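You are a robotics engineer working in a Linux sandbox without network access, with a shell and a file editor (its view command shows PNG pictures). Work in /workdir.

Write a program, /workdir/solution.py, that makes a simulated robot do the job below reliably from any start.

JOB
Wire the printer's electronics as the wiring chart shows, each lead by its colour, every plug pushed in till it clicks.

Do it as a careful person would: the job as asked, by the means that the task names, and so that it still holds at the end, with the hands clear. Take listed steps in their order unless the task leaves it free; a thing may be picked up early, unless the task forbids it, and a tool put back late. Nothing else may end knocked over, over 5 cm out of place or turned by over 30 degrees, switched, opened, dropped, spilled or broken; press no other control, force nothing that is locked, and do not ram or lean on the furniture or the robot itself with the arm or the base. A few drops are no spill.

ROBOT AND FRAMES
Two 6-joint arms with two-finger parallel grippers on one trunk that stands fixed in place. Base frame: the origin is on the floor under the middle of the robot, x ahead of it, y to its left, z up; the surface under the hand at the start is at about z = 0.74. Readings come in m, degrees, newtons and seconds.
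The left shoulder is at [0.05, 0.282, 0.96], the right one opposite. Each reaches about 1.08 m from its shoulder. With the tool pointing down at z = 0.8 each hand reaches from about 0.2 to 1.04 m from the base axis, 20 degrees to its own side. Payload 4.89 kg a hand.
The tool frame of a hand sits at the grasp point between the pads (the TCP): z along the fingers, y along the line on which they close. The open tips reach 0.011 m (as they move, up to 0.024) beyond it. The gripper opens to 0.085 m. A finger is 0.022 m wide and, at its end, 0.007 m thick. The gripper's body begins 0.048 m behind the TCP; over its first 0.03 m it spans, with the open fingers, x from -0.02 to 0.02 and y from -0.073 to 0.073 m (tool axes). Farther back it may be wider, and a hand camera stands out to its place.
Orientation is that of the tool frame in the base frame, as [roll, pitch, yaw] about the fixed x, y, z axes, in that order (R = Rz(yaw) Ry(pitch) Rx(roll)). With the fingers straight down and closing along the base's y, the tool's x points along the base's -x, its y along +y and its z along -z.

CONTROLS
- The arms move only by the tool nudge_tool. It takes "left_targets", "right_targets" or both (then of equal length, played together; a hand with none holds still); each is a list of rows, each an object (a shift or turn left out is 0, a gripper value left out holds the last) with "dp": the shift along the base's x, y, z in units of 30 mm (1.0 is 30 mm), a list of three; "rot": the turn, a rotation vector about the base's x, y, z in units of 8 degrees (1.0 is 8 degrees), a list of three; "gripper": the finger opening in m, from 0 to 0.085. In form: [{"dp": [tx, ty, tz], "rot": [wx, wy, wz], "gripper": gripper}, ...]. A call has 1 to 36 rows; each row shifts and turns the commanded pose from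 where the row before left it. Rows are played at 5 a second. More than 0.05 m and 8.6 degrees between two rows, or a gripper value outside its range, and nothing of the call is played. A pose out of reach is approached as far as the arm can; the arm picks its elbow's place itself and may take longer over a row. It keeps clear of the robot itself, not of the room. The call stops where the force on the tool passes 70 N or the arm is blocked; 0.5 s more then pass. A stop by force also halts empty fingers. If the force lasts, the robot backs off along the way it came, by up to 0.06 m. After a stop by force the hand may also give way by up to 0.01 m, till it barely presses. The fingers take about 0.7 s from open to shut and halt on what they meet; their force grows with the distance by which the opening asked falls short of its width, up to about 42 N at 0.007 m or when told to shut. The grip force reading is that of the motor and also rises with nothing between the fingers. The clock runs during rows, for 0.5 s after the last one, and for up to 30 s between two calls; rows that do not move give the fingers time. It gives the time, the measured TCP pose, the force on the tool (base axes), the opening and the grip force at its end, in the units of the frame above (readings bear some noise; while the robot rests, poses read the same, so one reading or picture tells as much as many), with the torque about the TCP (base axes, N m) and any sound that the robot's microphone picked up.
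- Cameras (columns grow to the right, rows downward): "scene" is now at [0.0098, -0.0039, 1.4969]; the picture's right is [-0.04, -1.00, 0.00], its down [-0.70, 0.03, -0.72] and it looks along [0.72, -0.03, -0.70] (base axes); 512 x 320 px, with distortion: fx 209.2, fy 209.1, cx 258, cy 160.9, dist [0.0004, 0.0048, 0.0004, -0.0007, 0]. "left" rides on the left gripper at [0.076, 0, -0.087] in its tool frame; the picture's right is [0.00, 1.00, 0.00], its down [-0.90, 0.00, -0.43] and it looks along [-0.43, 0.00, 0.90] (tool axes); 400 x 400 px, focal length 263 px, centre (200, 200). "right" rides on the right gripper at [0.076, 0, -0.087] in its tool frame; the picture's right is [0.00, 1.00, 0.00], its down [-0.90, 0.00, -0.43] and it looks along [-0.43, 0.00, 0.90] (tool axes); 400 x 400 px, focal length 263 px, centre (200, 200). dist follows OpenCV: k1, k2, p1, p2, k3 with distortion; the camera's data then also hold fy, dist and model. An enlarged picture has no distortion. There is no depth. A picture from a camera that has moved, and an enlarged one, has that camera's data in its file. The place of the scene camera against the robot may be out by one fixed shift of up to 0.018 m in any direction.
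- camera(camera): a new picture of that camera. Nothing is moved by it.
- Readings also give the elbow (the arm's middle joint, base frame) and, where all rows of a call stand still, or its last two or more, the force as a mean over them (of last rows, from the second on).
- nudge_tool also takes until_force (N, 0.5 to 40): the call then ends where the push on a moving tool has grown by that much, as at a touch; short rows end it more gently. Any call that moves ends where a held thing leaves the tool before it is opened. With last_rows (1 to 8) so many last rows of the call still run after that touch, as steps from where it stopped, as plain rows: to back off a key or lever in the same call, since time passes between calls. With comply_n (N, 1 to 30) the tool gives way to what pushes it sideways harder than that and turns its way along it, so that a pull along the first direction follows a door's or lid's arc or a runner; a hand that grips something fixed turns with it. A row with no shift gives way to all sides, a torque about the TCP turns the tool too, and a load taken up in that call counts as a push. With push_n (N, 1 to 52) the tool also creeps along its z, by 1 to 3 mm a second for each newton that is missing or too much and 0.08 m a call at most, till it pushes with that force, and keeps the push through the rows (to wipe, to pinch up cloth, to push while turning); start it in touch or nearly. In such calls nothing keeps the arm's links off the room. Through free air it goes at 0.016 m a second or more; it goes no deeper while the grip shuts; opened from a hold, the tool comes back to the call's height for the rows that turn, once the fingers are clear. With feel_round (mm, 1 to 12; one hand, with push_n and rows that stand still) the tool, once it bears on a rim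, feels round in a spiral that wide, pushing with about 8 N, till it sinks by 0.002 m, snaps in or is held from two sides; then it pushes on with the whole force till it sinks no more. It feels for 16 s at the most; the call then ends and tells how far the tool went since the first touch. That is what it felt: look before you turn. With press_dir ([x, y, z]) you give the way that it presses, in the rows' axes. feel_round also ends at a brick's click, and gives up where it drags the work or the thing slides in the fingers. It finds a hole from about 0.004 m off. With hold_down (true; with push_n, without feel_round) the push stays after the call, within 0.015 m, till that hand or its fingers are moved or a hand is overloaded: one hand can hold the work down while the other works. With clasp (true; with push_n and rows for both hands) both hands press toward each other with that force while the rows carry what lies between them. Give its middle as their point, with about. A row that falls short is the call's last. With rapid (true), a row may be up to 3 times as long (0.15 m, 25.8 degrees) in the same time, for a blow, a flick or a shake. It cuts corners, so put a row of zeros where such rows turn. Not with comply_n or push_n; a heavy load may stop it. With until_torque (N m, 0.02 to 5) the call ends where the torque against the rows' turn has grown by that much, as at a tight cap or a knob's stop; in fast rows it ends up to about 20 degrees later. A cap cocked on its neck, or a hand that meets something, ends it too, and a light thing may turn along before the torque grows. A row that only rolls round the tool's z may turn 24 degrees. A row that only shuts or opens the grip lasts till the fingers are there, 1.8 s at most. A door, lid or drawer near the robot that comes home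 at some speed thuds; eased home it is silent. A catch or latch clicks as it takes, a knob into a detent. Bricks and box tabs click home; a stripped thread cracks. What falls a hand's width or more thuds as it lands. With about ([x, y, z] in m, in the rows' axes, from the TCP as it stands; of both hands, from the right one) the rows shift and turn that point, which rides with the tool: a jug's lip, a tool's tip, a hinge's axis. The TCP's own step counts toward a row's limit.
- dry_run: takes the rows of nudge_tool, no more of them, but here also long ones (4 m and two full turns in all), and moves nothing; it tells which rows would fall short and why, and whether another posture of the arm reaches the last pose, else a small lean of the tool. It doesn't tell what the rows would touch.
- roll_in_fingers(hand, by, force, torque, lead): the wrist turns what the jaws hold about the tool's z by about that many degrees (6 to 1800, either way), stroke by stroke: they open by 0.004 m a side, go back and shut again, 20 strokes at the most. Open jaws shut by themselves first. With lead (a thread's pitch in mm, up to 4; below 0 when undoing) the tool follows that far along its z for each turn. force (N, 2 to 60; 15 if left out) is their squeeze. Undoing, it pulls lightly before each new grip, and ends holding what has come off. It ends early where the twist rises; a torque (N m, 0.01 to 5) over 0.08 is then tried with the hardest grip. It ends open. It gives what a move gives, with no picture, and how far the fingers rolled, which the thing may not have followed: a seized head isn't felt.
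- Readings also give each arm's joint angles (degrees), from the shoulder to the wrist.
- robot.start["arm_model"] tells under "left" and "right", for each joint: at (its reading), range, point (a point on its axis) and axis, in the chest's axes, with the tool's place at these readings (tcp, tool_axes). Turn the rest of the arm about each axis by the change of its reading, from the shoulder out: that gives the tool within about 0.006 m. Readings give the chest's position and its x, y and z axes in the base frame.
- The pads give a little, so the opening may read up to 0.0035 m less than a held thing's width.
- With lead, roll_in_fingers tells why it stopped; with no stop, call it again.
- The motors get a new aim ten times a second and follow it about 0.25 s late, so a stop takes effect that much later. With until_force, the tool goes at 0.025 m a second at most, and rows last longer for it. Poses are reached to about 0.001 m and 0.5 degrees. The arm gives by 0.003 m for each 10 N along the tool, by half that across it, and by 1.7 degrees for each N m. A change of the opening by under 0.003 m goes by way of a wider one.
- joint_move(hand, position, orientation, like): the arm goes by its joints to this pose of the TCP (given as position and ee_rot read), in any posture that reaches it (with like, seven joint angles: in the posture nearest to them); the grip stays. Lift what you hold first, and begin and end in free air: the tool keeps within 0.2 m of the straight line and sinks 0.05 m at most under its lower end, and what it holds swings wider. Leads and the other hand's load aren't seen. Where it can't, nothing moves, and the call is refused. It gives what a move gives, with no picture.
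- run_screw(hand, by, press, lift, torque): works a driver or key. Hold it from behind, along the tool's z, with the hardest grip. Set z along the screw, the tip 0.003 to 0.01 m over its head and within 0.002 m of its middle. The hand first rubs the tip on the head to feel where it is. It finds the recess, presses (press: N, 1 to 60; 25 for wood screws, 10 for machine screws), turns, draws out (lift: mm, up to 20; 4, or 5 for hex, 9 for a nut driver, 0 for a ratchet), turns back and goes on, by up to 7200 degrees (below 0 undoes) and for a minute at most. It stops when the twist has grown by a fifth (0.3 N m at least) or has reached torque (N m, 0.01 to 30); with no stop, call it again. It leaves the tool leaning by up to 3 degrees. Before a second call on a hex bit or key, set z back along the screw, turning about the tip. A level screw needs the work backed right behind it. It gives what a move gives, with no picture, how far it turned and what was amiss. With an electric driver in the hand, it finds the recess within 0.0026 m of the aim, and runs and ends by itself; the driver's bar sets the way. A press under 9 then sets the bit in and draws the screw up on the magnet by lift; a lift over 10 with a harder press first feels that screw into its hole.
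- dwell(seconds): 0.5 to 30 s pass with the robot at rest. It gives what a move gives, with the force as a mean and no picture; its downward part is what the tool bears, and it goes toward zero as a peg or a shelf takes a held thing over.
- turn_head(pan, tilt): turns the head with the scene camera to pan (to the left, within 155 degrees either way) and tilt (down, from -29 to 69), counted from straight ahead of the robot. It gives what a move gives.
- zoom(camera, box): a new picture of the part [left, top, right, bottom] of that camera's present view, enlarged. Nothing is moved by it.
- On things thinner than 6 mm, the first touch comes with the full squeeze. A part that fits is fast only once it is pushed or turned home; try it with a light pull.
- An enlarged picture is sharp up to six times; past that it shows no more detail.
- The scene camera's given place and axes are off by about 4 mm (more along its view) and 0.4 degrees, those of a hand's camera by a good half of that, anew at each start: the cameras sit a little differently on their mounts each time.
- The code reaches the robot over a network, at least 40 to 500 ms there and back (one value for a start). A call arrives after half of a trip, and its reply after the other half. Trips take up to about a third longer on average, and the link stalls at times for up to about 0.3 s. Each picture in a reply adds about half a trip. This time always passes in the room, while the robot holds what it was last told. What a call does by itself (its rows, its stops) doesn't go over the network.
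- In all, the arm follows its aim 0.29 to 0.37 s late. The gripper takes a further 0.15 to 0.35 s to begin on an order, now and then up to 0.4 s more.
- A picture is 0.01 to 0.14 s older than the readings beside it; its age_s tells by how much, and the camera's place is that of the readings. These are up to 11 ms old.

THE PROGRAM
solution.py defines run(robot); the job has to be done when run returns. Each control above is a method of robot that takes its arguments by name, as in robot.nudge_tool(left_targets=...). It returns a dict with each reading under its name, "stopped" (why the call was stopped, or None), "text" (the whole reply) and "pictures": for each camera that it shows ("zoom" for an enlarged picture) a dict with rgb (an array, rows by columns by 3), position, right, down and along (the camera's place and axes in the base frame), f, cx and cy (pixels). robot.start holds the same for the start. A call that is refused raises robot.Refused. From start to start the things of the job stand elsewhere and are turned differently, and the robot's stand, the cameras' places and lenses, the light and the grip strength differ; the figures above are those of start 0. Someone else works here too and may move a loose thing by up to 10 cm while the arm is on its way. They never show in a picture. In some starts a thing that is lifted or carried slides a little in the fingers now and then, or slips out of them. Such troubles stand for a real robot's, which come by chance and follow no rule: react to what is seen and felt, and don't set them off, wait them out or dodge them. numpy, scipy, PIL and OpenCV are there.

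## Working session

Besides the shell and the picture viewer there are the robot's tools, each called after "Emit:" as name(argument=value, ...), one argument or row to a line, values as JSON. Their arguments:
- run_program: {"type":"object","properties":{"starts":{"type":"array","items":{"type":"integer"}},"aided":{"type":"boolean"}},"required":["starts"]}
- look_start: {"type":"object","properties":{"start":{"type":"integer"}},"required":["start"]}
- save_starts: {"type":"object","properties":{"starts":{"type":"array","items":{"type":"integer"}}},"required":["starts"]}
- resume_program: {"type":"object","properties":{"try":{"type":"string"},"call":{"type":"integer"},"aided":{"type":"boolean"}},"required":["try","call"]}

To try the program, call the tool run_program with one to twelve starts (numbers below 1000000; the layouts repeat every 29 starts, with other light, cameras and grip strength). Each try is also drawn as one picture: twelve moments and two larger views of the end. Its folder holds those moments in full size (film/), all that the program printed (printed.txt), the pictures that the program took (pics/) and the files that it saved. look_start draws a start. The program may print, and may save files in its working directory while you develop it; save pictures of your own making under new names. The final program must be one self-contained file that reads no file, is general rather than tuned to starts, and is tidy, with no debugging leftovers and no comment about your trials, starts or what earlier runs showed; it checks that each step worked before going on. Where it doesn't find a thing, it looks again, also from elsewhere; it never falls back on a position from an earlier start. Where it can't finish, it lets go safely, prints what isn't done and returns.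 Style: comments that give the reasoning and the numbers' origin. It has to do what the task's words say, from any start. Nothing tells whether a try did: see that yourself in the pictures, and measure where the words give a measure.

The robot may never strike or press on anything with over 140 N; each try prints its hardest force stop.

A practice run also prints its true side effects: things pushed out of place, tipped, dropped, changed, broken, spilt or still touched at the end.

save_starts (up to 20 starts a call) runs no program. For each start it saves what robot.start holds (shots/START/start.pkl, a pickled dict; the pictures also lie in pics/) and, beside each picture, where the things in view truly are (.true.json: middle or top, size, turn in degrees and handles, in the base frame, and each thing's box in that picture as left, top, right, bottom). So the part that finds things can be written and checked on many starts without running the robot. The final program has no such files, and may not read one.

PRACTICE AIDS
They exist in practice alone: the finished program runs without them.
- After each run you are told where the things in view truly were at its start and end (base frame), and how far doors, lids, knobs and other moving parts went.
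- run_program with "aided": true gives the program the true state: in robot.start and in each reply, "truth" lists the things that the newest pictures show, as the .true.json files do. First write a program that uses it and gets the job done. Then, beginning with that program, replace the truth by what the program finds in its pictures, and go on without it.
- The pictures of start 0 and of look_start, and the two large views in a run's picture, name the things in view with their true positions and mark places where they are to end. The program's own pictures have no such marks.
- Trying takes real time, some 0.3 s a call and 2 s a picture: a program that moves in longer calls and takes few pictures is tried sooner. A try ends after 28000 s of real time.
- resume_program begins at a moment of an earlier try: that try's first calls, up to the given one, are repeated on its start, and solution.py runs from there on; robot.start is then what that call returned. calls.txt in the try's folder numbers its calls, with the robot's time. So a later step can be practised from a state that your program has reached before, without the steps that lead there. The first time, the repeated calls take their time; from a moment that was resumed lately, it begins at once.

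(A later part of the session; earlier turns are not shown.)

```bash
cd /workdir; cat dev/p4_plan.py
```

```text
# ---------------------------------------------------------------- planning

# Steps are compared by costs, which are rough weights and no measurements: a metre of travel counts
# about 0.5, and a likely failure about 2.
TABLE_FRONT = -0.485    # The table's front edge in the board's frame.
CABLE_LENGTH = 0.36     # Between the strain reliefs.
CARRY_HEIGHT = 0.064    # Of a carried plug's axis: its underside clears the sockets, 0.056 high.
APPROACH_HEIGHT = 0.11  # The same near the sockets, where a plugged cable may arch up by 0.09.
HANG_HEIGHT = 0.43      # The same for a lead to hang free, its other plug 0.035 over the table.
PLUG_PLAY, CABLE_PLAY = 0.008, 0.009    # By how much the fingers open wider than what they take.
TILTS = (20, 10, 30, 0)                 # Fingers that lean forward reach farther and see the plug better.
CABLE_PIECE = [box_corners([-0.02, -0.003, -0.002], [0.02, 0.003, 0.002])]


@cache
def hand_points(opening):
    """Points on the outside of a hand and its wrist, as measured in pictures of it."""
    half = opening / 2
    # Height above the fingertips, half the extent along x, half the extent along y.
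    sections = [(0.0, 0.011, half + 0.007), (0.009, 0.011, half + 0.014), (0.022, 0.011, half + 0.014),
                (0.036, 0.013, half + 0.014), (0.041, 0.014, half + 0.024), (0.046, 0.014, half + 0.032),
                (0.054, 0.015, half + 0.037), (0.062, 0.016, half + 0.041), (0.075, 0.017, half + 0.049),
                (0.092, 0.018, half + 0.058), (0.11, 0.054, 0.045), (0.2, 0.06, 0.06), (0.32, 0.07, 0.07)]
    points = [[x * i, y * j, z] for z, x, y in sections for i in (-1, 0, 1) for j in (-1, -0.6, 0, 0.6, 1)]
    camera = box_corners([-0.1, -0.02, 0.108], [-0.062, 0.02, 0.141])
    return np.concatenate([points, camera]) - FINGERTIP * UP


def over_table(pose, opening, gap):
    """How much higher a hand has to be to keep this gap to the table."""
    return TABLE + gap - pose.at(hand_points(opening))[:, 2].min()


def grasp_pose(thing, tilt, radius=PLUG_RADIUS):
    """The hand pose that takes a thing of this radius, the fingers' lowest corner 0.8 mm over its underside.

    The pads sit 2 mm back, so that they stay behind the front of a plug's body."""
    tips = [-0.002, 0, 0.0008 - radius + 0.011 * abs(np.sin(np.radians(tilt)))]
    return thing * Pose(tips, frame(0, tilt)) * Pose(FINGERTIP * UP)


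def facing(plug):
    """A plug's pose with the roll at which the fingers meet it; the pads turn it by the rest.

    They go to the pair of sides that stands more upright, and roll by 20 degrees at most,
    as the lower finger meets the table."""
    yaw, pitch, roll = angles(plug.axes)
    slant = wrap(4 * roll) / 4 if abs(roll) > 48 else roll
    return Pose(plug.place, frame(yaw, pitch, np.clip(slant, -20, 20)))


def plug_grasp(plug, tilt, opening):
    """The hand pose that takes a plug however it lies, with the fingers off the table."""
    grasp, up = grasp_pose(facing(plug), tilt), facing(plug).axes[:, 2]
    return grasp.shifted(up * max(0, over_table(grasp, opening, 0.0008)) / up[2])


def look_pose(thing, tilt):
    """Above the grasp, high enough for the camera to see all the plug behind the fingers."""
    return grasp_pose(levelled(thing), tilt).shifted(UP * max(0.055, 0.09 - 0.00175 * tilt))


def raised(plug, height=CARRY_HEIGHT):
    return Pose([*plug.place[:2], TABLE + height], plug.axes)


def arc(hand, plug, goal):
    """A plug's route to a goal over a hump, which lifts its cable so that it sweeps nothing along."""
    way = [raised(plug), *way_between(hand, raised(plug), goal, 0.02)]
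    hump = min(0.11, 0.4 * np.linalg.norm((goal.place - plug.place)[:2]))
    return [way[0], way[len(way) // 2].shifted(hump * UP), way[-1]]


def hoist(plug, spot, goal):
    """A plug's route up till its lead hangs free, and its route on to the goal.

    The other plug lands at the spot, and the cable is laid out from there.  That way the lead
    is dragged over no other.  Pointing ahead, the hand reaches farthest at that height."""
    top = raised(Pose(plug.at([-0.05, 0, 0]), frame(0, 20)), HANG_HEIGHT)
    # The stiff cable hangs down 0.06 behind the held plug's middle.
    over = raised(Pose(spot, frame(heading(goal.place - spot))), HANG_HEIGHT) * Pose([0.06, 0, 0])
    return [raised(plug, 0.1), top], [over, over * Pose([0, 0, -0.03]), over * Pose([0.05, 0, -0.07]), goal]


def trail(chain, goals):
    """Where a cable's far end comes to lie when its near end is led to each of the goals.

    The cable is taken as a chain of stiff links, each of which follows the one before it."""
    lengths = np.linalg.norm(np.diff(chain, axis=0), axis=1)
    points = np.repeat(chain[:, None], len(goals), 1)
    for part in np.linspace(0, 1, 25)[1:]:
        points[0] = chain[0] + part * (goals - chain[0])
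        for i, length in enumerate(lengths):
            link = points[i + 1] - points[i]
            points[i + 1] = points[i] + link * length / np.linalg.norm(link, axis=1, keepdims=True)
    return points[-1]


@dataclass
class Step:
    """Something to do with a lead: a hand takes it at thing and leads that through the route.

    "insert" takes a plug to the socket, "clear" lays a whole lead out of the way, "shift" lays a
    plug down elsewhere, "tow" pinches the cable and draws it along, so that the plug follows,
    "nudge" only pushes a plug, with the shut fingers following the route, and "press" makes sure
    of a plug in its socket."""
    kind: str
    cost: float
    colour: str
    thing: Pose
    hand: str
    tilt: float
    route: list                 # On which the lead may catch on others.
    free_route: list = ()       # After that, with the lead hanging free.
    socket: str = None


def cheapest(steps):
    return min((step for step in steps if step and np.isfinite(step.cost)), key=lambda step: step.cost, default=None)


class Planner:
    """Knows the board and what is plugged in, and chooses the next step from a view of the table."""

    def __init__(self, bot, board, chart):
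        self.bot, self.board, self.chart = bot, board, chart
        self.colours = {name: colour for colour, pair in chart.items() for name in pair}
        self.table = board.shifted(-MOUTH_HEIGHT * UP)
        self.plugged = set()
        self.history = []       # The steps tried so far, each with what went wrong or None.
        self.inspected = {}     # By colour, a plug's pose as seen from close by, till its lead is moved.

    def open_sockets(self, colour):
        return [name for name in self.chart[colour] if name not in self.plugged]

    def seat(self, name):
        """The pose of a plug that is home in this socket."""
        return socket_pose(self.board, name) * Pose([-BODY_END, 0, 0])

    def failures(self, colour, place=None, hand=None, tilt=None):
        """How many steps with this lead went wrong; only those with this place, hand or tilt, if given."""
        return sum(step.colour == colour and hand in (None, step.hand) and tilt in (None, step.tilt)
                   and (place is None or np.linalg.norm(step.thing.place - place) < 0.012)
                   for step, mishap in self.history if mishap)

    def tries(self, colour, kind):
        return sum((step.colour, step.kind) == (colour, kind) for step, _ in self.history)

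    def mishaps(self, colour, kind):
        return sum(step.colour == colour and mishap == kind for step, mishap in self.history)

    # What the hands can do.

    def hits(self, pose, opening):
        """Whether a hand at this pose comes within 3 mm of the board or of what is on or behind it."""
        boxes = [([0.005, -0.35, -1], [0.12, 0.35, 0.021]),     # The plywood.
                 ([0.02, -0.35, -1], [0.12, 0.35, 0.095]),      # The motors and circuit boards.
                 ([0.10, -0.70, -1], [0.40, 0.70, 0.28])]       # The chart.
        boxes += [([0, y - 0.013, 0.02], [0.03, y + 0.013, 0.057]) for y in SOCKET_Y.values()]
        boxes += [([-0.045, SOCKET_Y[name] - 0.008, 0.036], [0, SOCKET_Y[name] + 0.008, 0.05])
                  for name in self.plugged]
        low, high = np.array(boxes).transpose(1, 0, 2)
        points = (self.table.inverse() * pose).at(hand_points(opening))[:, None]
        return np.any(np.all((points > low - 0.003) & (points < high + 0.003), -1))

    def gets_to(self, hand, opening, *poses):
        return all(self.bot.reaches(hand, pose) and not self.hits(pose, opening) for pose in poses)

    def can_pinch(self, hand, spot, tilt, opening=2 * CABLE_RADIUS + CABLE_PLAY):
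        return self.gets_to(hand, opening, grasp_pose(spot, tilt, CABLE_RADIUS), look_pose(spot, tilt))

    def grasps(self, colour, plug):
        """The hands and tilts with which a plug can be taken."""
        opening = PLUG_WIDTH[colour] + PLUG_PLAY
        poses = {tilt: (plug_grasp(plug, tilt, opening), look_pose(plug, tilt)) for tilt in TILTS}
        return [(hand, tilt) for hand in HANDS for tilt in TILTS if self.gets_to(hand, opening, *poses[tilt])]

    def effort(self, hand, tilt, route):
        """The cost of carrying a plug through these poses; infinite where the arm can't."""
        stops = [grasp_pose(pose, tilt) for pose in route]
        if not all(self.bot.reaches(hand, stop) for stop in stops[::-1]):
            return np.inf
        way = [pose for a, b in zip(stops, stops[1:]) for pose in way_between(hand, a, b, 0.05)[::-4][::-1]]
        if not all(self.bot.reaches(hand, pose) for pose in way):
            return np.inf
        stretch, last_joint = np.array([arm_posture(hand, pose)[:2] for pose in way]).T
        return (0.5 * np.linalg.norm(route[-1].place - route[0].place) + abs(np.diff(last_joint)).sum() / 900
                + 4 * max(0, stretch.max() - 0.93) + abs(tilt - TILTS[0]) / 100)

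    def approach(self, colour, name):
        """A plug's poses on the way into a socket: where it is checked over the table, nearer, and home.

        It comes down steeply, so that it sweeps no neighbour's cable into the mouth."""
        other = [SOCKET_Y[n] - SOCKET_Y[name] for n in self.chart[colour] if n != name and n in self.plugged]
        mouth, up = socket_pose(self.board, name), APPROACH_HEIGHT - MOUTH_HEIGHT
        # With the other end plugged in, staying nearer to it keeps the cable slack.
        return [mouth * Pose([-0.16, 0.3 * sum(other), up]), mouth * Pose([-0.07, 0, up]),
                mouth * Pose([-BODY_END - TIP_LENGTH[colour] - 0.01, 0, 0]), self.seat(name)]

    def carry(self, kind, cost, colour, plug, grasps, goal=None, spot=None, socket=None):
        """The step that takes a plug to a goal on the table or to a socket, with the best of these grasps, or None.

        With a spot for the other plug to land on, the whole lead is lifted."""
        steps = []
        over, *end = self.approach(colour, socket) if socket else (raised(goal), goal)
        for hand, tilt in grasps:
            routes = (arc(hand, levelled(plug), over), []) if spot is None else hoist(levelled(plug), spot, over)
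            effort = (self.effort(hand, tilt, routes[0] + routes[1] + end)
                      + 0.3 * (self.failures(colour, plug.place, hand) + self.failures(colour, plug.place, hand, tilt)))
            steps.append(Step(kind, cost + effort, colour, plug, hand, tilt, *routes, socket))
        return cheapest(steps)

    def insertion(self, colour, plug, name):
        """The step that takes a plug to a socket and leaves the rest of the lead to follow, or None."""
        return self.carry("insert", 0, colour, plug, self.grasps(colour, plug), socket=name)

    # Where there is room.

    def hindrance(self, ground, colour, plug):
        """The cost of other things on a plug and where the fingers come down beside it."""
        reach = (PLUG_WIDTH[colour] + PLUG_PLAY) / 2 + 0.008
        area = (ground.clutter(plug, [-0.014, -reach], [0.008, reach], plug_parts(colour))
                + ground.covered(colour, plug))
        return 2.5 * ramp(area, 8, 40) + 0.6 * self.failures(colour, plug.place)

    def slack(self, colour, points, length):
        """How much of this length of cable is to spare between its plugged end and these points."""
        for name in set(self.chart[colour]) & self.plugged:
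            anchor = socket_pose(self.board, name).at([-BODY_END - RELIEF_END - 0.03, 0, -0.02])
            return length - 0.05 - np.linalg.norm(points - anchor, axis=-1)
        return np.full(np.shape(points)[:-1], 1.0)

    def room(self, ground, colour, moved=None):
        """A function for the cost of leaving a plug at places: 0 in the open, up to 2 among other things.

        moved is the line of the lead's part that will have left its place, if not all of it."""
        gone = np.full(ground.seen.shape, moved is None, np.uint8)
        if moved is not None:
            cv2.polylines(gone, [ground.cells(moved)[:, ::-1].astype(np.int32)], False, 1, int(0.028 / ground.cell))
        taken = np.any([cells & (gone == 0) if other == colour else cells for other, cells in ground.leads.items()], 0)
        clearance = ndimage.distance_transform_edt(~taken) * ground.cell * ground.table

        def cost(places):
            x, y, _ = np.moveaxis(self.table.local(places), -1, 0)
            free = ground.sample(clearance, (ground.plane.local(places)[..., :2] - ground.low) / ground.cell)
            # Within 0.1 m of the board its plugs hinder the hand; near the front edge a lead may slide off.
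            return (2 * ramp(-free, -0.06, -0.01) + 4 * ramp(x, -0.095, -0.04)
                    + 4 * ramp(TABLE_FRONT - x, -0.085, -0.035) + 4 * ramp(abs(y - 0.03), 0.42, 0.5))

        return cost

    def bay(self, ground, colour):
        """How likely each cell is to end up under this lead's loop, which hangs about 0.2 m out."""
        x, y, _ = np.moveaxis(self.table.local(ground.places(ground.grid)), -1, 0)
        low, high = sorted(SOCKET_Y[name] for name in self.chart[colour])
        return ramp(x, -0.23, -0.17) * ramp(y, low - 0.04, low) * ramp(-y, -high - 0.04, -high)

    # The kinds of step.

    def first_insertions(self, ground, colour, plugs):
        """Ways to plug in one end of a loose lead, with the other laid down ready to be taken."""
        room, options = self.room(ground, colour), []
        for name, second in (self.chart[colour], self.chart[colour][::-1]):
            for turn in range(-75, 76, 15):
                # From the socket, 0.4 m by way of the first stop lays the lead out nearly straight.
                line = Pose(self.approach(colour, name)[0].place, frame(self.board.yaw + turn))
                lying = raised(line * Pose([-0.25, 0, 0], frame(180)), PLUG_RADIUS)
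                # Laid towards its own socket, the second plug makes a plain U on its way there.
                crossed = turn * (SOCKET_Y[second] - SOCKET_Y[name]) > 0
                cost = (room(lying.at([[0.03, 0, 0], [-0.02, 0, 0]])).max() + 0.5 * crossed + abs(abs(turn) - 40) / 200
                        + 0.4 * room(lying.at([[-x, 0, 0] for x in np.arange(0.04, 0.2, 0.02)])).mean())
                options.append((cost, name, second, lying))
        steps = []
        for cost, name, second, lying in sorted(options, key=lambda option: option[0]):
            if steps and cost + 0.3 > cheapest(steps).cost:
                break
            # The plug may come to lie some way off its planned heading.
            onward = [self.insertion(colour, lying * Pose([0, 0, 0], frame(off)), second) for off in (-20, 20)]
            cost += sum(0.2 * step.cost if step else 0.5 for step in onward)
            steps += filter(None, (self.carry("insert", cost + extra, colour, plug, grasps, spot=lying.at([0.03, 0, 0]),
                                              socket=name) for plug, grasps, extra in plugs))
        return steps

    def clearings(self, ground, colour, plugs):
        """Ways to lay a loose lead out straight in the open, beyond the loops that are to come."""
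        room = self.room(ground, colour)
        lines = [self.table * Pose([x, y, PLUG_RADIUS], frame(yaw)) for x in np.arange(-0.41, -0.25, 0.03)
                 for y in np.arange(-0.48, 0.5, 0.04) for yaw in (-120, -105, -90, -75, -60, 60, 75, 90, 105, 120)]
        places = np.array([line.at([[-x, 0, 0] for x in np.linspace(0, 0.4, 11)]) for line in lines])
        depth = self.table.local(places)[..., 0]
        costs = (room(places) + 2 * ramp(depth, -0.27, -0.2)).max(1) + 2 * (depth.mean(1) + 0.41)
        # The hanging plug lands up to 0.07 m off its aim, and must not miss the table.
        costs[depth[:, -1] < TABLE_FRONT + 0.1] = np.inf
        steps = []
        for i in np.argsort(costs)[:40]:
            if steps and costs[i] + 0.4 > cheapest(steps).cost:
                break
            if self.grasps(colour, lines[i]):
                steps += filter(None, (self.carry("clear", costs[i] + extra, colour, plug, grasps, lines[i],
                                                  spot=places[i, -1]) for plug, grasps, extra in plugs))
        return steps

    def shift(self, colour, plug, grasps, room):
        """The best step that lays a plug down where a hand can take it on to a socket, or None."""
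        places = self.table.at([[x, y, PLUG_RADIUS] for x in np.arange(-0.35, -0.1, 0.02)
                                for y in np.arange(-0.34, 0.39, 0.02)])
        costs = room(places) + 2 * np.linalg.norm((places - plug.place)[:, :2], axis=1)
        costs[self.slack(colour, places, CABLE_LENGTH - 0.02) < 0] = np.inf
        steps = []
        for i in np.argsort(costs)[:60:3]:
            if not np.isfinite(costs[i]) or (steps and costs[i] + 0.2 > cheapest(steps).cost):
                break
            for yaw in (0, 50, -50, 100, -100):
                goal = Pose(places[i], frame(self.board.yaw + yaw))
                step = self.carry("shift", costs[i], colour, plug, grasps, goal)
                onward = step and cheapest(self.insertion(colour, goal, name) for name in self.open_sockets(colour))
                if onward and self.slack(colour, goal.at([-RELIEF_END - 0.02, 0, 0]), CABLE_LENGTH - 0.02) > 0:
                    step.cost += onward.cost
                    steps.append(step)
        return cheapest(steps)

    def tows(self, ground, colour, plug, cable):
        """Ways to draw a plug into the open by its cable, one for each place where that can be pinched."""
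        pulls = np.array([frame(yaw)[:, 0] * distance for yaw in range(0, 360, 15)
                          for distance in (0.05, 0.08, 0.11, 0.15, 0.19, 0.24)])
        steps = []
        # The first 30 mm of cable are off the table.
        for i in range(4, len(cable) - 1):
            spots = [Pose(cable[i], frame(heading(cable[i - 1] - cable[i + 1]) + turn)) for turn in (0, 180)]
            if ground.clutter(spots[0], [-0.015, -0.015], [0.015, 0.015], CABLE_PIECE) > 12:
                continue
            pinches = [(hand, tilt, spot) for tilt in (0, 10, 20) for hand in HANDS for spot in spots
                       if self.can_pinch(hand, spot, tilt)]
            if not pinches:
                continue
            chain = np.concatenate([cable[i:2:-4], plug.at([[-RELIEF_END, 0, 0], [0, 0, 0]])])
            chain[:, 2] = cable[i, 2]
            goals = cable[i] + pulls
            ends = trail(chain, goals)
            room = self.room(ground, colour, np.concatenate([[plug.place], cable[:i + 3]]))
            costs = (room(ends) + 0.3 * room(goals) + 6 * np.linalg.norm(pulls, axis=1) + 0.02 * i
                     + 2 * ramp(-np.linalg.norm(ends - plug.place, axis=1), -0.04, -0.02)
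                     + 1.5 * self.failures(colour, cable[i]))
            costs[(self.slack(colour, goals, CABLE_LENGTH - 0.008 * i) < 0)
                  | (self.table.local(goals)[:, 0] > -0.08)] = np.inf
            for k in np.argsort(costs)[:10]:
                able = [Step("tow", costs[k] + tilt / 50 + abs(wrap(spot.yaw)) / 900
                             + 0.3 * arm_posture(hand, grasp_pose(spot, tilt))[0],
                             colour, spot, hand, tilt, [spot.shifted(pulls[k])])
                        for hand, tilt, spot in pinches if self.can_pinch(hand, spot.shifted(pulls[k]), tilt)]
                if able:
                    steps.append(cheapest(able))
                    break
        return steps

    def nudges(self, ground, colour, plug, grasps):
        """Ways to part a plug from one beside it: shut fingers push it back by its tip, then the other aside."""
        if self.table.local(plug.at([-0.07, 0, 0]))[0] < TABLE_FRONT + 0.08:
            return []
        around = np.linalg.norm(ground.places(ground.grid) - plug.place, axis=-1) < 0.06
        crowded = any(cells[around].any() for other, cells in ground.leads.items() if other != colour)
        steps = []
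        for side in (-1, 1):
            # The fingers are 28 mm wide at a plug's top, so 9 mm off its middle they pass the neighbour.
            # The last stop takes them off whatever they have pushed.
            route = [levelled(plug) * Pose([x, side * y, 0.003]) for x, y in (
                (0.04, 0.009), (-0.016, 0.013), (-0.012, 0.013), (-0.012, -0.035), (0.01, -0.01))]
            lane = ground.clutter(plug, [-0.02, side * 0.009 - 0.012], [0.05, side * 0.009 + 0.012], plug_parts(colour))
            cost = 2 + 3 * crowded + lane / 50
            steps += [Step("nudge", cost + tilt / 50 + self.failures(colour, plug.place, hand, tilt),
                           colour, plug, hand, tilt, route)
                      for hand, tilt in grasps if self.gets_to(hand, 0, *(grasp_pose(pose, tilt) for pose in route))]
        return steps

    def pressing(self, name):
        """The step that makes sure of a socket's plug, for the arm that is stretched less by it."""
        colour = self.colours[name]
        stop = self.approach(colour, name)[0]
        tilt = TILTS[self.failures(colour, stop.place) % 2]
        hand = min(HANDS, key=lambda hand: arm_posture(hand, grasp_pose(self.seat(name), tilt))[0])
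        return Step("press", 0, colour, stop, hand, tilt, [], socket=name)

    # Choosing among them.

    def step_for(self, ground, colour, found, clear=False):
        """The best step that plugs a lead in or clears it away; if no plug lies free, a step towards that."""
        plugs = [(plug, self.grasps(colour, plug), self.hindrance(ground, colour, plug)) for plug in found]
        log("  plugs", colour, [(self.table.inverse() * p, len(g), round(float(e), 1)) for p, g, e in plugs])  #DBG
        sockets = self.open_sockets(colour)
        if len(sockets) == 2:
            steps = (self.clearings if clear else self.first_insertions)(ground, colour, plugs)
        else:
            steps = [self.carry("insert", extra, colour, plug, grasps, socket=sockets[0])
                     for plug, grasps, extra in plugs]
        direct = cheapest(steps)
        if direct and self.hindrance(ground, colour, direct.thing) < 1:
            return direct
        for plug, grasps, extra in plugs:
            cable = ground.follow(colour, plug.at([-RELIEF_END, 0, 0]), [plug.yaw + 180])
            # A kinked cable may leave from under its plug, in any direction.
            if len(cable) < 10:
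                cable = ground.follow(colour, plug.place, range(0, 360, 10))
            room = self.room(ground, colour, np.concatenate([[plug.place], cable[:12]]))
            for step in filter(None, [self.shift(colour, plug, grasps, room),
                                      *self.tows(ground, colour, plug, cable),
                                      *self.nudges(ground, colour, plug, grasps)]):
                # What has been tried before without freeing the lead gives way to the other kinds.
                step.cost = (1.4 + 0.4 * step.cost + (extra if step.kind == "shift" else 0)
                             + 0.4 * self.tries(colour, step.kind))
                steps.append(step)
        return cheapest(steps)

    def lies_on(self, ground, upper, lower):
        """Whether one lead lies on another.  Where they meet, the one laid down last is on top."""
        laid = {step.colour: i for i, (step, mishap) in enumerate(self.history)
                if step.kind not in ("tow", "nudge") and mishap not in ("out of reach", "moved", "blocked")}
        if not (ground.near(upper, 0.004) & ground.leads[lower]).any():
            return False
        return ((laid.get(upper, -1), ground.crossings(lower, upper))
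                > (laid.get(lower, -1), ground.crossings(upper, lower)))

    def agenda(self, ground):
        """What to do with the leads, best first, as pairs of a colour and whether to clear it away.

        A plugged lead's loop would bury loose leads in its bay, so those go in or away before it.
        A lead that lies under another loose one waits."""
        loose = [colour for colour in COLOURS if len(self.open_sockets(colour)) == 2]
        bays = {colour: self.bay(ground, colour) for colour in loose}
        # 250 mm2 are 6 cm of cable or most of a plug.
        blocks = {(a, b): ramp(ground.area(bays[b] * ground.leads[a]), 40, 250) for a in loose for b in loose if a != b}
        on_top = {(a, b): self.lies_on(ground, a, b) for a, b in blocks}

        def trouble(colour, without=None):
            return sum(blocks[a, b] + 1.5 * on_top[a, b] for a, b in blocks if b == colour and a != without)

        costs = {(colour, False): -3 for colour in COLOURS if len(self.open_sockets(colour)) == 1}
        for colour in loose:
            in_the_way = sum(blocks[a, b] for a, b in blocks if a == colour)
            costs[colour, False] = trouble(colour) - 0.01 * in_the_way
            if len(loose) > 1:
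                repeats = sum((step.kind, step.colour, mishap) == ("clear", colour, None)
                              for step, mishap in self.history)
                costs[colour, True] = (0.3 + 0.5 * min(trouble(other, colour) for other in loose if other != colour)
                                       + 1.5 * sum(on_top[a, b] for a, b in blocks if b == colour)
                                       + 2 * repeats - 0.05 * in_the_way + 2 * (in_the_way < 0.3))
        log("  agenda", sorted((round(float(v), 2), c, "clear" if k else "in") for (c, k), v in costs.items())[:4], [k for k, v in on_top.items() if v])  #DBG
        # After every fourth mishap with a lead, the others have their turn.
        return sorted(costs, key=lambda item: costs[item] + 5 * (self.failures(item[0]) // 4))

    def next_step(self, ground):
        """The first step that the agenda and this view of the table allow, or None."""
        for colour, clear in self.agenda(ground):
            found = ground.plugs(colour, len(self.open_sockets(colour)))
            # From afar, a plug that doesn't lie flat is seen up to 0.01 m off and at times reversed.
            if found and colour in self.inspected:
                distances = [np.linalg.norm((self.inspected[colour].place - plug.place)[:2]) for plug in found]
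                if min(distances) < 0.015:
                    found[np.argmin(distances)] = self.inspected[colour]
            step = self.step_for(ground, colour, found, clear)
            if step:
                return step
        return None
```

```bash
cd /workdir; cat dev/p5_act.py
```

```text
# ---------------------------------------------------------------- the work

class Mishap(Exception):
    """A step didn't work; the fingers hold nothing."""


class Wiring(Planner):
    """Carries out the steps, and checks each."""

    def __init__(self, bot, board, chart):
        super().__init__(bot, board, chart)
        self.ground = None
        self.doubtful = set()   # Sockets whose plug may have been loosened.
        self.pressed = set()    # Sockets whose plug was felt for; that outweighs not seeing it.

    def on_table(self, views):
        """The views laid on the whole table in front of the board."""
        return Ground(views, self.table.shifted(CABLE_RADIUS * UP), [-0.47, -0.6], [0.03, 0.62], 0.001, self.table)

    def survey(self):
        """Looks at the table with the scene camera.  Returns the sockets whose plug it doesn't see."""
        # Two enlarged halves, each with its sockets, give about a pixel to the millimetre.
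        areas = [np.concatenate([box_corners([-0.44, y - 0.22, 0], [0, y + 0.22, 0]),
                                 [[0, y - 0.1, 0.06], [0, y + 0.1, 0.06]]]) for y in (-0.22, 0.25)]
        views = [self.bot.picture("scene", self.table.at(area), "survey") for area in areas]
        self.ground = self.on_table(views)
        row = Ground(views, self.board, [-0.12, -0.31], [0.01, 0.35], 0.001, chroma=self.ground.chroma)
        return {name for name in self.plugged if not row.shows_plug(self.colours[name], self.seat(name))}

    def search(self):
        """Looks for a step with the hand cameras, part by part of the table.  None if there is none."""
        for x in (-0.1, -0.3):
            for y in (0.1, -0.1, 0.35, -0.35):
                hand, target = "left" if y > 0 else "right", self.table.at([x, y, 0])
                pose = self.bot.aim(hand, target, self.board.yaw, 60, 0.42, 10)
                if self.bot.reaches(hand, pose) and self.bot.move(hand, pose):
                    view = self.bot.picture(hand, target + box_corners([-0.2, -0.22, 0], [0.2, 0.22, 0]), "search")
                    self.bot.park(hand)
                    self.ground = self.on_table([view])
                    step = self.next_step(self.ground)
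                    if step:
                        return step
        return None

    # Taking and leaving.

    def look(self, hand, pose, spot, opening):
        """Brings the hand to a pose, and returns what its camera sees round a spot on the table."""
        if not self.bot.move(hand, pose, opening=opening):
            raise Mishap("out of reach")
        view = self.bot.picture(hand, spot.at(box_corners([-0.045, -0.045, 0], [0.045, 0.045, 0])), "pre")
        return Ground([view], raised(spot, CABLE_RADIUS), [-0.06, -0.06], [0.06, 0.06], 0.0007, self.table)

    def inspect(self, step, opening):
        """Looks closely at a plug, from one side and from behind.  Returns its pose."""
        hand, colour, plug = step.hand, step.colour, step.thing
        # A plug that isn't quite as the survey showed it is looked at anew from where it is.
        for _ in range(3):
            expected = levelled(plug)
            behind = look_pose(plug, step.tilt)
            # 0.08 m to the side gives 25 degrees of parallax and keeps the plug in the picture.
            beside = [behind.shifted(aside * expected.axes[:, 1] + 0.01 * UP) for aside in (0.08, -0.08, 0.05, -0.05)]
            beside = [pose for pose in beside if self.gets_to(hand, opening, pose, behind)]
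            if not beside:
                raise Mishap("out of reach")
            grounds, roughs = [], [expected]
            for pose in (beside[0], behind):
                grounds.append(self.look(hand, pose, expected, opening))
                roughs.append(min(grounds[-1].plugs(colour, 2), default=None,
                                  key=lambda found: np.linalg.norm(found.place - roughs[-1].place)))
                if roughs[-1] is None or np.linalg.norm(roughs[-1].place - step.thing.place) > 0.035:
                    log("  seen", None, getattr(grounds[-1], "scores", None))  #DBG
                    raise Mishap("moved")
            plug = self.inspected[colour] = locate_plug(grounds, colour, roughs[1:])
            log("  seen", expected.inverse() * plug, grounds[-1].scores, self.truly(colour, plug))  #DBG
            keep("e%04d" % self.bot.count, (colour, (expected.place, expected.axes)))  #DBG
            if np.linalg.norm((plug.place - expected.place)[:2]) < 0.02 and abs(wrap(plug.yaw - expected.yaw)) < 25:
                break
        return plug

    def lower(self, hand, goal, force, up=UP):
        """Goes down to the goal, the last 14 mm gently.  Returns how far above it something was touched."""
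        self.bot.move(hand, goal.shifted(0.014 * up), step=0.02)
        self.bot.move(hand, goal, step=0.003, until_force=force)
        return (self.bot.pose(hand).place - goal.place) @ up

    def release(self, hand, colour):
        """Opens the fingers, and wider while a plug that its cable has turned stays wedged between them."""
        for opening in PLUG_WIDTH[colour] + PLUG_PLAY + np.array([0, 0.012, 0.024]):
            if self.bot.grip(hand, opening) < opening + 0.001:
                break

    def holds(self, hand, colour):
        """Whether the shut fingers have a plug between them; the pads give by up to 3 mm."""
        return self.bot.opening(hand) > PLUG_WIDTH[colour] - 0.003

    def take_plug(self, step):
        """Grips a plug as it lies.  Returns its pose in the hand."""
        bot, hand, colour = self.bot, step.hand, step.colour
        opening = PLUG_WIDTH[colour] + PLUG_PLAY
        plug = self.inspect(step, opening)
        grasp, up = plug_grasp(plug, step.tilt, opening), facing(plug).axes[:, 2]
        if not self.gets_to(hand, opening, grasp):
            raise Mishap("out of reach")
        # Fingers that stand on a cable still get half of the plug.
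        above = self.lower(hand, grasp, 5, up)
        if above > 0.0055:
            raise Mishap("blocked")
        del self.inspected[colour]
        if above > 0.0015:
            bot.move(hand, bot.pose(hand).shifted(0.001 * up))
        width = bot.grip(hand, 0)
        log("  gripped", plug, width, "above %.4f" % above)  #DBG
        # The pads centre the plug and turn it square to them; its height and pitch stay.
        held = bot.pose(hand).inverse() * facing(plug)
        held = Pose(held.place * [1, 0, 1], frame(0, angles(held.axes)[1]))
        if -0.0025 < width - PLUG_WIDTH[colour] < 0.0012:
            return held
        # Across its narrow sides a flat plug measures 12 mm, and from edge to edge 20.
        if colour != "black" and 0.0105 < width < 0.021:
            self.roll_over(step, plug, held)
            raise Mishap("on its side")
        self.release(hand, colour)
        raise Mishap("missed")

    def roll_over(self, step, plug, held):
        """Rolls the held plug from its side towards lying flat, and lets go just over the table.

        The shorter way comes first; as the cable may spring back, the ways take turns."""
        bot, hand = self.bot, step.hand
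        opening = PLUG_WIDTH[step.colour] + PLUG_PLAY
        way = -np.sign(angles(plug.axes)[2]) * (-1) ** self.mishaps(step.colour, "on its side")
        for roll in way * np.array([60, 50, 40, -60, -50, -40, 0]):
            goal = levelled(plug) * Pose([0, 0, 0], frame(0, 0, roll)) * held.inverse()
            goal = goal.shifted(UP * over_table(goal, opening, 0.005))
            if self.gets_to(hand, opening, goal):
                break
        log("  roll_over", roll, goal)  #DBG
        bot.move(hand, bot.pose(hand).shifted(0.015 * UP), goal.shifted(0.01 * UP), goal, step=0.01)
        self.release(hand, step.colour)
        bot.move(hand, goal.shifted(0.03 * goal.axes[:, 2]), step=0.015)
        bot.move(hand, look_pose(plug, step.tilt))

    def lay_down(self, step, held, goal):
        """Lays the held plug on the table below the goal."""
        if self.holds(step.hand, step.colour):
            self.bot.move(step.hand, raised(goal) * held.inverse(), step=0.03)
            self.lower(step.hand, raised(goal, PLUG_RADIUS - 0.001) * held.inverse(), 3)
        self.release(step.hand, step.colour)

    def give_up(self, step, held, why):
        """Lays the held plug down in the open, from where it can be taken anew."""
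        plug = self.bot.pose(step.hand) * held
        rest = self.holds(step.hand, step.colour) and self.shift(
            step.colour, plug, [(step.hand, step.tilt)], self.room(self.ground, step.colour))
        self.lay_down(step, held, rest.route[-1] if rest else levelled(step.thing))
        raise Mishap(why)

    def guard(self, colour):
        """Options that end a move where a lead catches on another, before 9 N pull a plug out.

        A lead that catches again and again has to be pulled free all the same."""
        return {"until_force": 4 + 2 * self.mishaps(colour, "caught")} if self.plugged else {}

    def bring(self, step):
        """Takes the plug along the step's route.  Returns its pose in the hand."""
        bot, hand, colour = self.bot, step.hand, step.colour
        held = self.take_plug(step)
        if not bot.move(hand, *(pose * held.inverse() for pose in step.route), step=0.03, **self.guard(colour)):
            why = "caught" if self.holds(hand, colour) else "slipped out"
            self.lay_down(step, held, levelled(step.thing))
            raise Mishap(why)
        there = True
        if step.free_route:
            over, *down = (pose * held.inverse() for pose in step.free_route)
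            there = bot.move(hand, over, step=0.02)
            # The hanging plug swings by up to 0.1 m, which dies away in 3 s.
            bot.dwell(4)
            there = there and bot.move(hand, *down, step=0.02)
        if not (there and self.holds(hand, colour)):
            self.give_up(step, held, "slipped out")
        return held

    # Plugging in.

    def still_aligned(self, step, held):
        """Whether the plug is in the fingers as it was taken; it is looked at over two backgrounds."""
        for again in (False, True):
            if again:
                self.bot.move(step.hand, self.bot.pose(step.hand).shifted(-0.03 * self.board.axes[:, 0]))
            plug = self.bot.pose(step.hand) * held
            view = self.bot.picture(step.hand, plug.at(box_corners([-0.025, -0.012, -0.012], [0.01, 0.012, 0.012])), "held")
            keep("h%04d" % self.bot.count, (step.colour, (plug.place, plug.axes)))  #DBG
            log("  held", self.truly(step.colour, plug))  #DBG
            if sits_right(view, step.colour, plug):
                return True
        return False

    def push_home(self, step, held, latched=False):
        """Pushes the held plug into its socket till it clicks, and lets go.  Returns whether it went in at once.

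        A plug that is latched already doesn't click again."""
        bot, hand, inward = self.bot, step.hand, self.board.axes[:, 0]
        bot.heard("snap")
        # A plug slides in against 8 to 10 N, so at 18 N it is home or has missed the mouth.
        row = row_between(self.board, self.board.shifted(0.002 * inward))
        bot.play(hand, [row] * int((TIP_LENGTH[step.colour] + 0.011) / 0.002), until_force=18)
        clicked = at_once = bot.heard("snap") or latched
        log("  pushed", np.round(self.seat(step.socket).local((bot.pose(hand) * held).place) * 1000, 1), clicked)  #DBG
        if not clicked and self.holds(hand, step.colour):
            bot.play(hand, [REST] * 2, push_n=20, feel_round=4, press_dir=list(inward))
            clicked = bot.heard("snap")
            log("  felt", self.seat(step.socket).inverse() * bot.pose(hand) * held, clicked)  #DBG
        if not clicked:
            bot.move(hand, bot.pose(hand).shifted(-0.03 * inward), step=0.004)
            bot.move(hand, raised(bot.pose(hand) * held) * held.inverse())
            self.give_up(step, held, "no click")
        self.release(hand, step.colour)
        self.plugged.add(step.socket)
        return at_once

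    def wipe(self, hand, name):
        """Strokes down a socket's face and away with the shut fingers, in case a cable lies across the mouth."""
        bot, mouth = self.bot, socket_pose(self.board, name)
        # The fingers are 22 mm wide; 2 mm from the face, no 4 mm cable slips by them.
        stops = [-0.013, 0, 0.066], [-0.013, 0, 0.03], [-0.013, 0, -0.022], [-0.07, 0, -0.022]
        for tilt in sorted(TILTS):
            above, top, *stroke = (mouth * Pose(stop, frame(0, tilt)) * Pose(FINGERTIP * UP) for stop in stops)
            if bot.reaches(hand, above) and bot.move(hand, above, top, opening=0, step=0.03):
                bot.settle(hand, top)
                bot.move(hand, *stroke, step=0.005, until_force=4)
                log("  wiped", tilt, mouth.local(bot.pose(hand).at(-FINGERTIP * UP)))  #DBG
                break
        bot.park(hand)

    def insert(self, step):
        """Brings a plug before its socket, lines it up and pushes it home."""
        bot, hand, colour, name = self.bot, step.hand, step.colour, step.socket
        held = self.bring(step)
        # After three such regrips it is the look that errs, and the push has to tell.
        if self.mishaps(colour, "slid") % 4 < 3 and not self.still_aligned(step, held):
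            self.give_up(step, held, "slid")
        _, near, close, seat = self.approach(colour, name)
        before = seat * Pose([-TIP_LENGTH[colour] - 0.003, 0, 0]) * held.inverse()
        bot.move(hand, near * held.inverse(), close * held.inverse(), step=0.02)
        bot.move(hand, before, step=0.01)
        if not self.holds(hand, colour):
            self.give_up(step, held, "slipped out")
        bot.settle(hand, before, seat.axes.T[1:])
        log("  before", np.round(seat.local((bot.pose(hand) * held).place) * 1000, 1))  #DBG
        self.pressed.discard(name)
        # One that had to be felt in may sit askew.
        if not self.push_home(step, held):
            self.doubtful.add(name)

    def press(self, step):
        """Grips a plug in its socket and pushes it home again; a socket found empty is open again."""
        bot, hand, colour, name = self.bot, step.hand, step.colour, step.socket
        self.doubtful.add(name)
        self.pressed.add(name)
        grasp = grasp_pose(self.seat(name), step.tilt)
        bot.move(hand, grasp.shifted(0.07 * UP), opening=PLUG_WIDTH[colour] + PLUG_PLAY)
        if self.lower(hand, grasp, 3) > 0.006:
            raise Mishap("blocked")
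        bot.settle(hand, grasp, grasp.axes.T[1:2])
        self.doubtful.discard(name)
        self.plugged.discard(name)
        bot.grip(hand, 0)
        if not self.holds(hand, colour):
            self.release(hand, colour)
            raise Mishap("fallen out")
        # The grip itself may unlatch a plug that sits askew.
        self.push_home(step, bot.pose(hand).inverse() * self.seat(name), latched=not bot.heard("pop"))

    def truly(self, colour, pose):  #DBG
        T = self.bot.readings.get("truth")  #DBG
        if not T or pose is None: return ""  #DBG
        out = []  #DBG
        for t in (T["things"] if isinstance(T, dict) else T):  #DBG
            if t["name"] == colour + " plug":  #DBG
                d = pose.local(t["centre"]) + [0.005 - TIP_LENGTH[colour] / 2, 0, 0]  #DBG
                if np.linalg.norm(d) < 0.03: out.append("%s y%d t%s z%s" % (np.round(d * 1000, 1), round(wrap(t.get("yaw", 0) + 90 - pose.yaw)), t.get("tilt"), t.get("foot_top_z")))  #DBG
        return "TRUE %s" % out  #DBG

    # Other steps.

    def relay(self, step):
        """Lays a plug, or its whole lead, down at the end of the step's route."""
        held = self.bring(step)
        self.lay_down(step, held, (step.free_route or step.route)[-1])

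    def tow(self, step):
        """Pinches a cable and draws it along, so that its plug follows."""
        bot, hand = self.bot, step.hand
        opening = 2 * CABLE_RADIUS + CABLE_PLAY
        # A cable that arches over the table seems to lie to one side, except from right behind it.
        spot = step.thing
        for _ in range(3):
            expected = spot
            spot = self.look(hand, look_pose(expected, step.tilt), expected, opening).cable_at(step.colour, expected)
            log("  cable", spot and expected.inverse() * spot)  #DBG
            if spot is None or not self.can_pinch(hand, spot, step.tilt, opening - 0.004):
                raise Mishap("moved")
            if np.linalg.norm(spot.place - expected.place) < 0.005:
                break
        self.inspected.pop(step.colour, None)
        # The cable is so thin that the fingers have to stand on the table.
        if self.lower(hand, grasp_pose(spot, step.tilt, CABLE_RADIUS).shifted(-0.002 * UP), 2) > 0.005:
            raise Mishap("blocked")
        why = "missed"
        if bot.grip(hand, 0) > 0.0005:
            now = bot.pose(hand)
            there = now.shifted(step.route[0].place - step.thing.place)
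            drawn = bot.move(hand, now.shifted(0.025 * UP), there.shifted(0.025 * UP), there.shifted(0.004 * UP),
                             step=0.015, **self.guard(step.colour))
            why = None if drawn else "caught"
        bot.grip(hand, opening)
        if why:
            raise Mishap(why)

    def nudge(self, step):
        """Pushes a plug and its neighbour apart with the shut fingers."""
        bot, hand = self.bot, step.hand
        plug = self.inspect(step, PLUG_WIDTH[step.colour] + PLUG_PLAY)
        correction = levelled(plug) * levelled(step.thing).inverse()
        begin, *onward = (grasp_pose(correction * pose, step.tilt) for pose in step.route)
        if not self.gets_to(hand, 0, begin, *onward):
            raise Mishap("out of reach")
        bot.move(hand, begin.shifted(0.05 * UP))
        bot.grip(hand, 0)
        if self.lower(hand, begin, 2) > 0.003:
            raise Mishap("blocked")
        del self.inspected[step.colour]
        if not bot.move(hand, *onward, step=0.005, until_force=4):
            bot.move(hand, begin, step=0.005, until_force=4)
            raise Mishap("blocked")

    def work(self):
        """Goes on till all is plugged in and seen to be; 75 steps are five times what that takes."""
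        actions = {"insert": self.insert, "press": self.press, "tow": self.tow, "nudge": self.nudge}
        for _ in range(75):
            began = time.process_time()  #DBG
            unseen = self.survey()
            keep("s%04d" % self.bot.count, dict(board=(self.board.place, self.board.axes), plugged=set(self.plugged), history=[({**vars(s), "thing": (s.thing.place, s.thing.axes), "route": [], "free_route": []}, m) for s, m in self.history]))  #DBG
            # A pop is a plug leaving its catch; it may still sit in the socket.
            if self.bot.heard("pop"):
                self.doubtful, self.pressed = set(self.plugged), set()
            all_in = len(self.plugged) == len(SOCKET_Y)
            suspects = (unseen - self.pressed) | (self.doubtful if all_in else set())
            if suspects:
                step = self.pressing(min(suspects, key=SOCKET_Y.get))
            else:
                step = None if all_in else self.next_step(self.ground) or self.search()
            if step is None:
                return
            log("STEP #%d" % self.bot.count, step.kind, step.colour, step.hand, step.tilt, "cost %.2f" % step.cost, "thing", self.table.inverse() * step.thing, "goal", step.socket or self.table.inverse() * (step.free_route or step.route)[-1], "over", step.free_route and self.table.inverse() * step.free_route[0], "cpu %.1f" % (time.process_time() - began))  #DBG
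            try:
                actions.get(step.kind, self.relay)(step)
                self.history.append((step, None))
            except Mishap as mishap:
                self.history.append((step, str(mishap)))
                print(f"The {step.kind} step of the {step.colour} lead failed ({mishap}).")
            if self.bot.heard("thud"):
                print(f"Something fell while the {step.colour} lead was handled.")
            log("RESULT", step.kind, step.colour, self.history[-1][1] or "done")  #DBG
            self.bot.park(step.hand)
            if self.history[-1][1] == "no click":
                self.wipe(step.hand, step.socket)


def run(robot):
    bot = Robot(robot)
    for hand in HANDS:
        bot.park(hand)
    # Where the board or the chart isn't made out, the head looks again in other directions.
    for pan in (None, 0, 20, -20):
        if pan is not None:
            bot.turn_head(pan, 42)
        board = measure_board(bot)
        chart = board and read_chart(bot, board)
        if chart:
            break
    else:
        print("Not done: the sockets or the chart could not be made out, and no lead is plugged in.")
        return
    wiring = Wiring(bot, board, chart)
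    wiring.work()
    missing = [f"{colour} lead to {name}" for name, colour in wiring.colours.items()
               if name not in wiring.plugged - wiring.doubtful]
    print("Not done: " + ", ".join(missing) + "." if missing else "All ten plugs have clicked in.")
```

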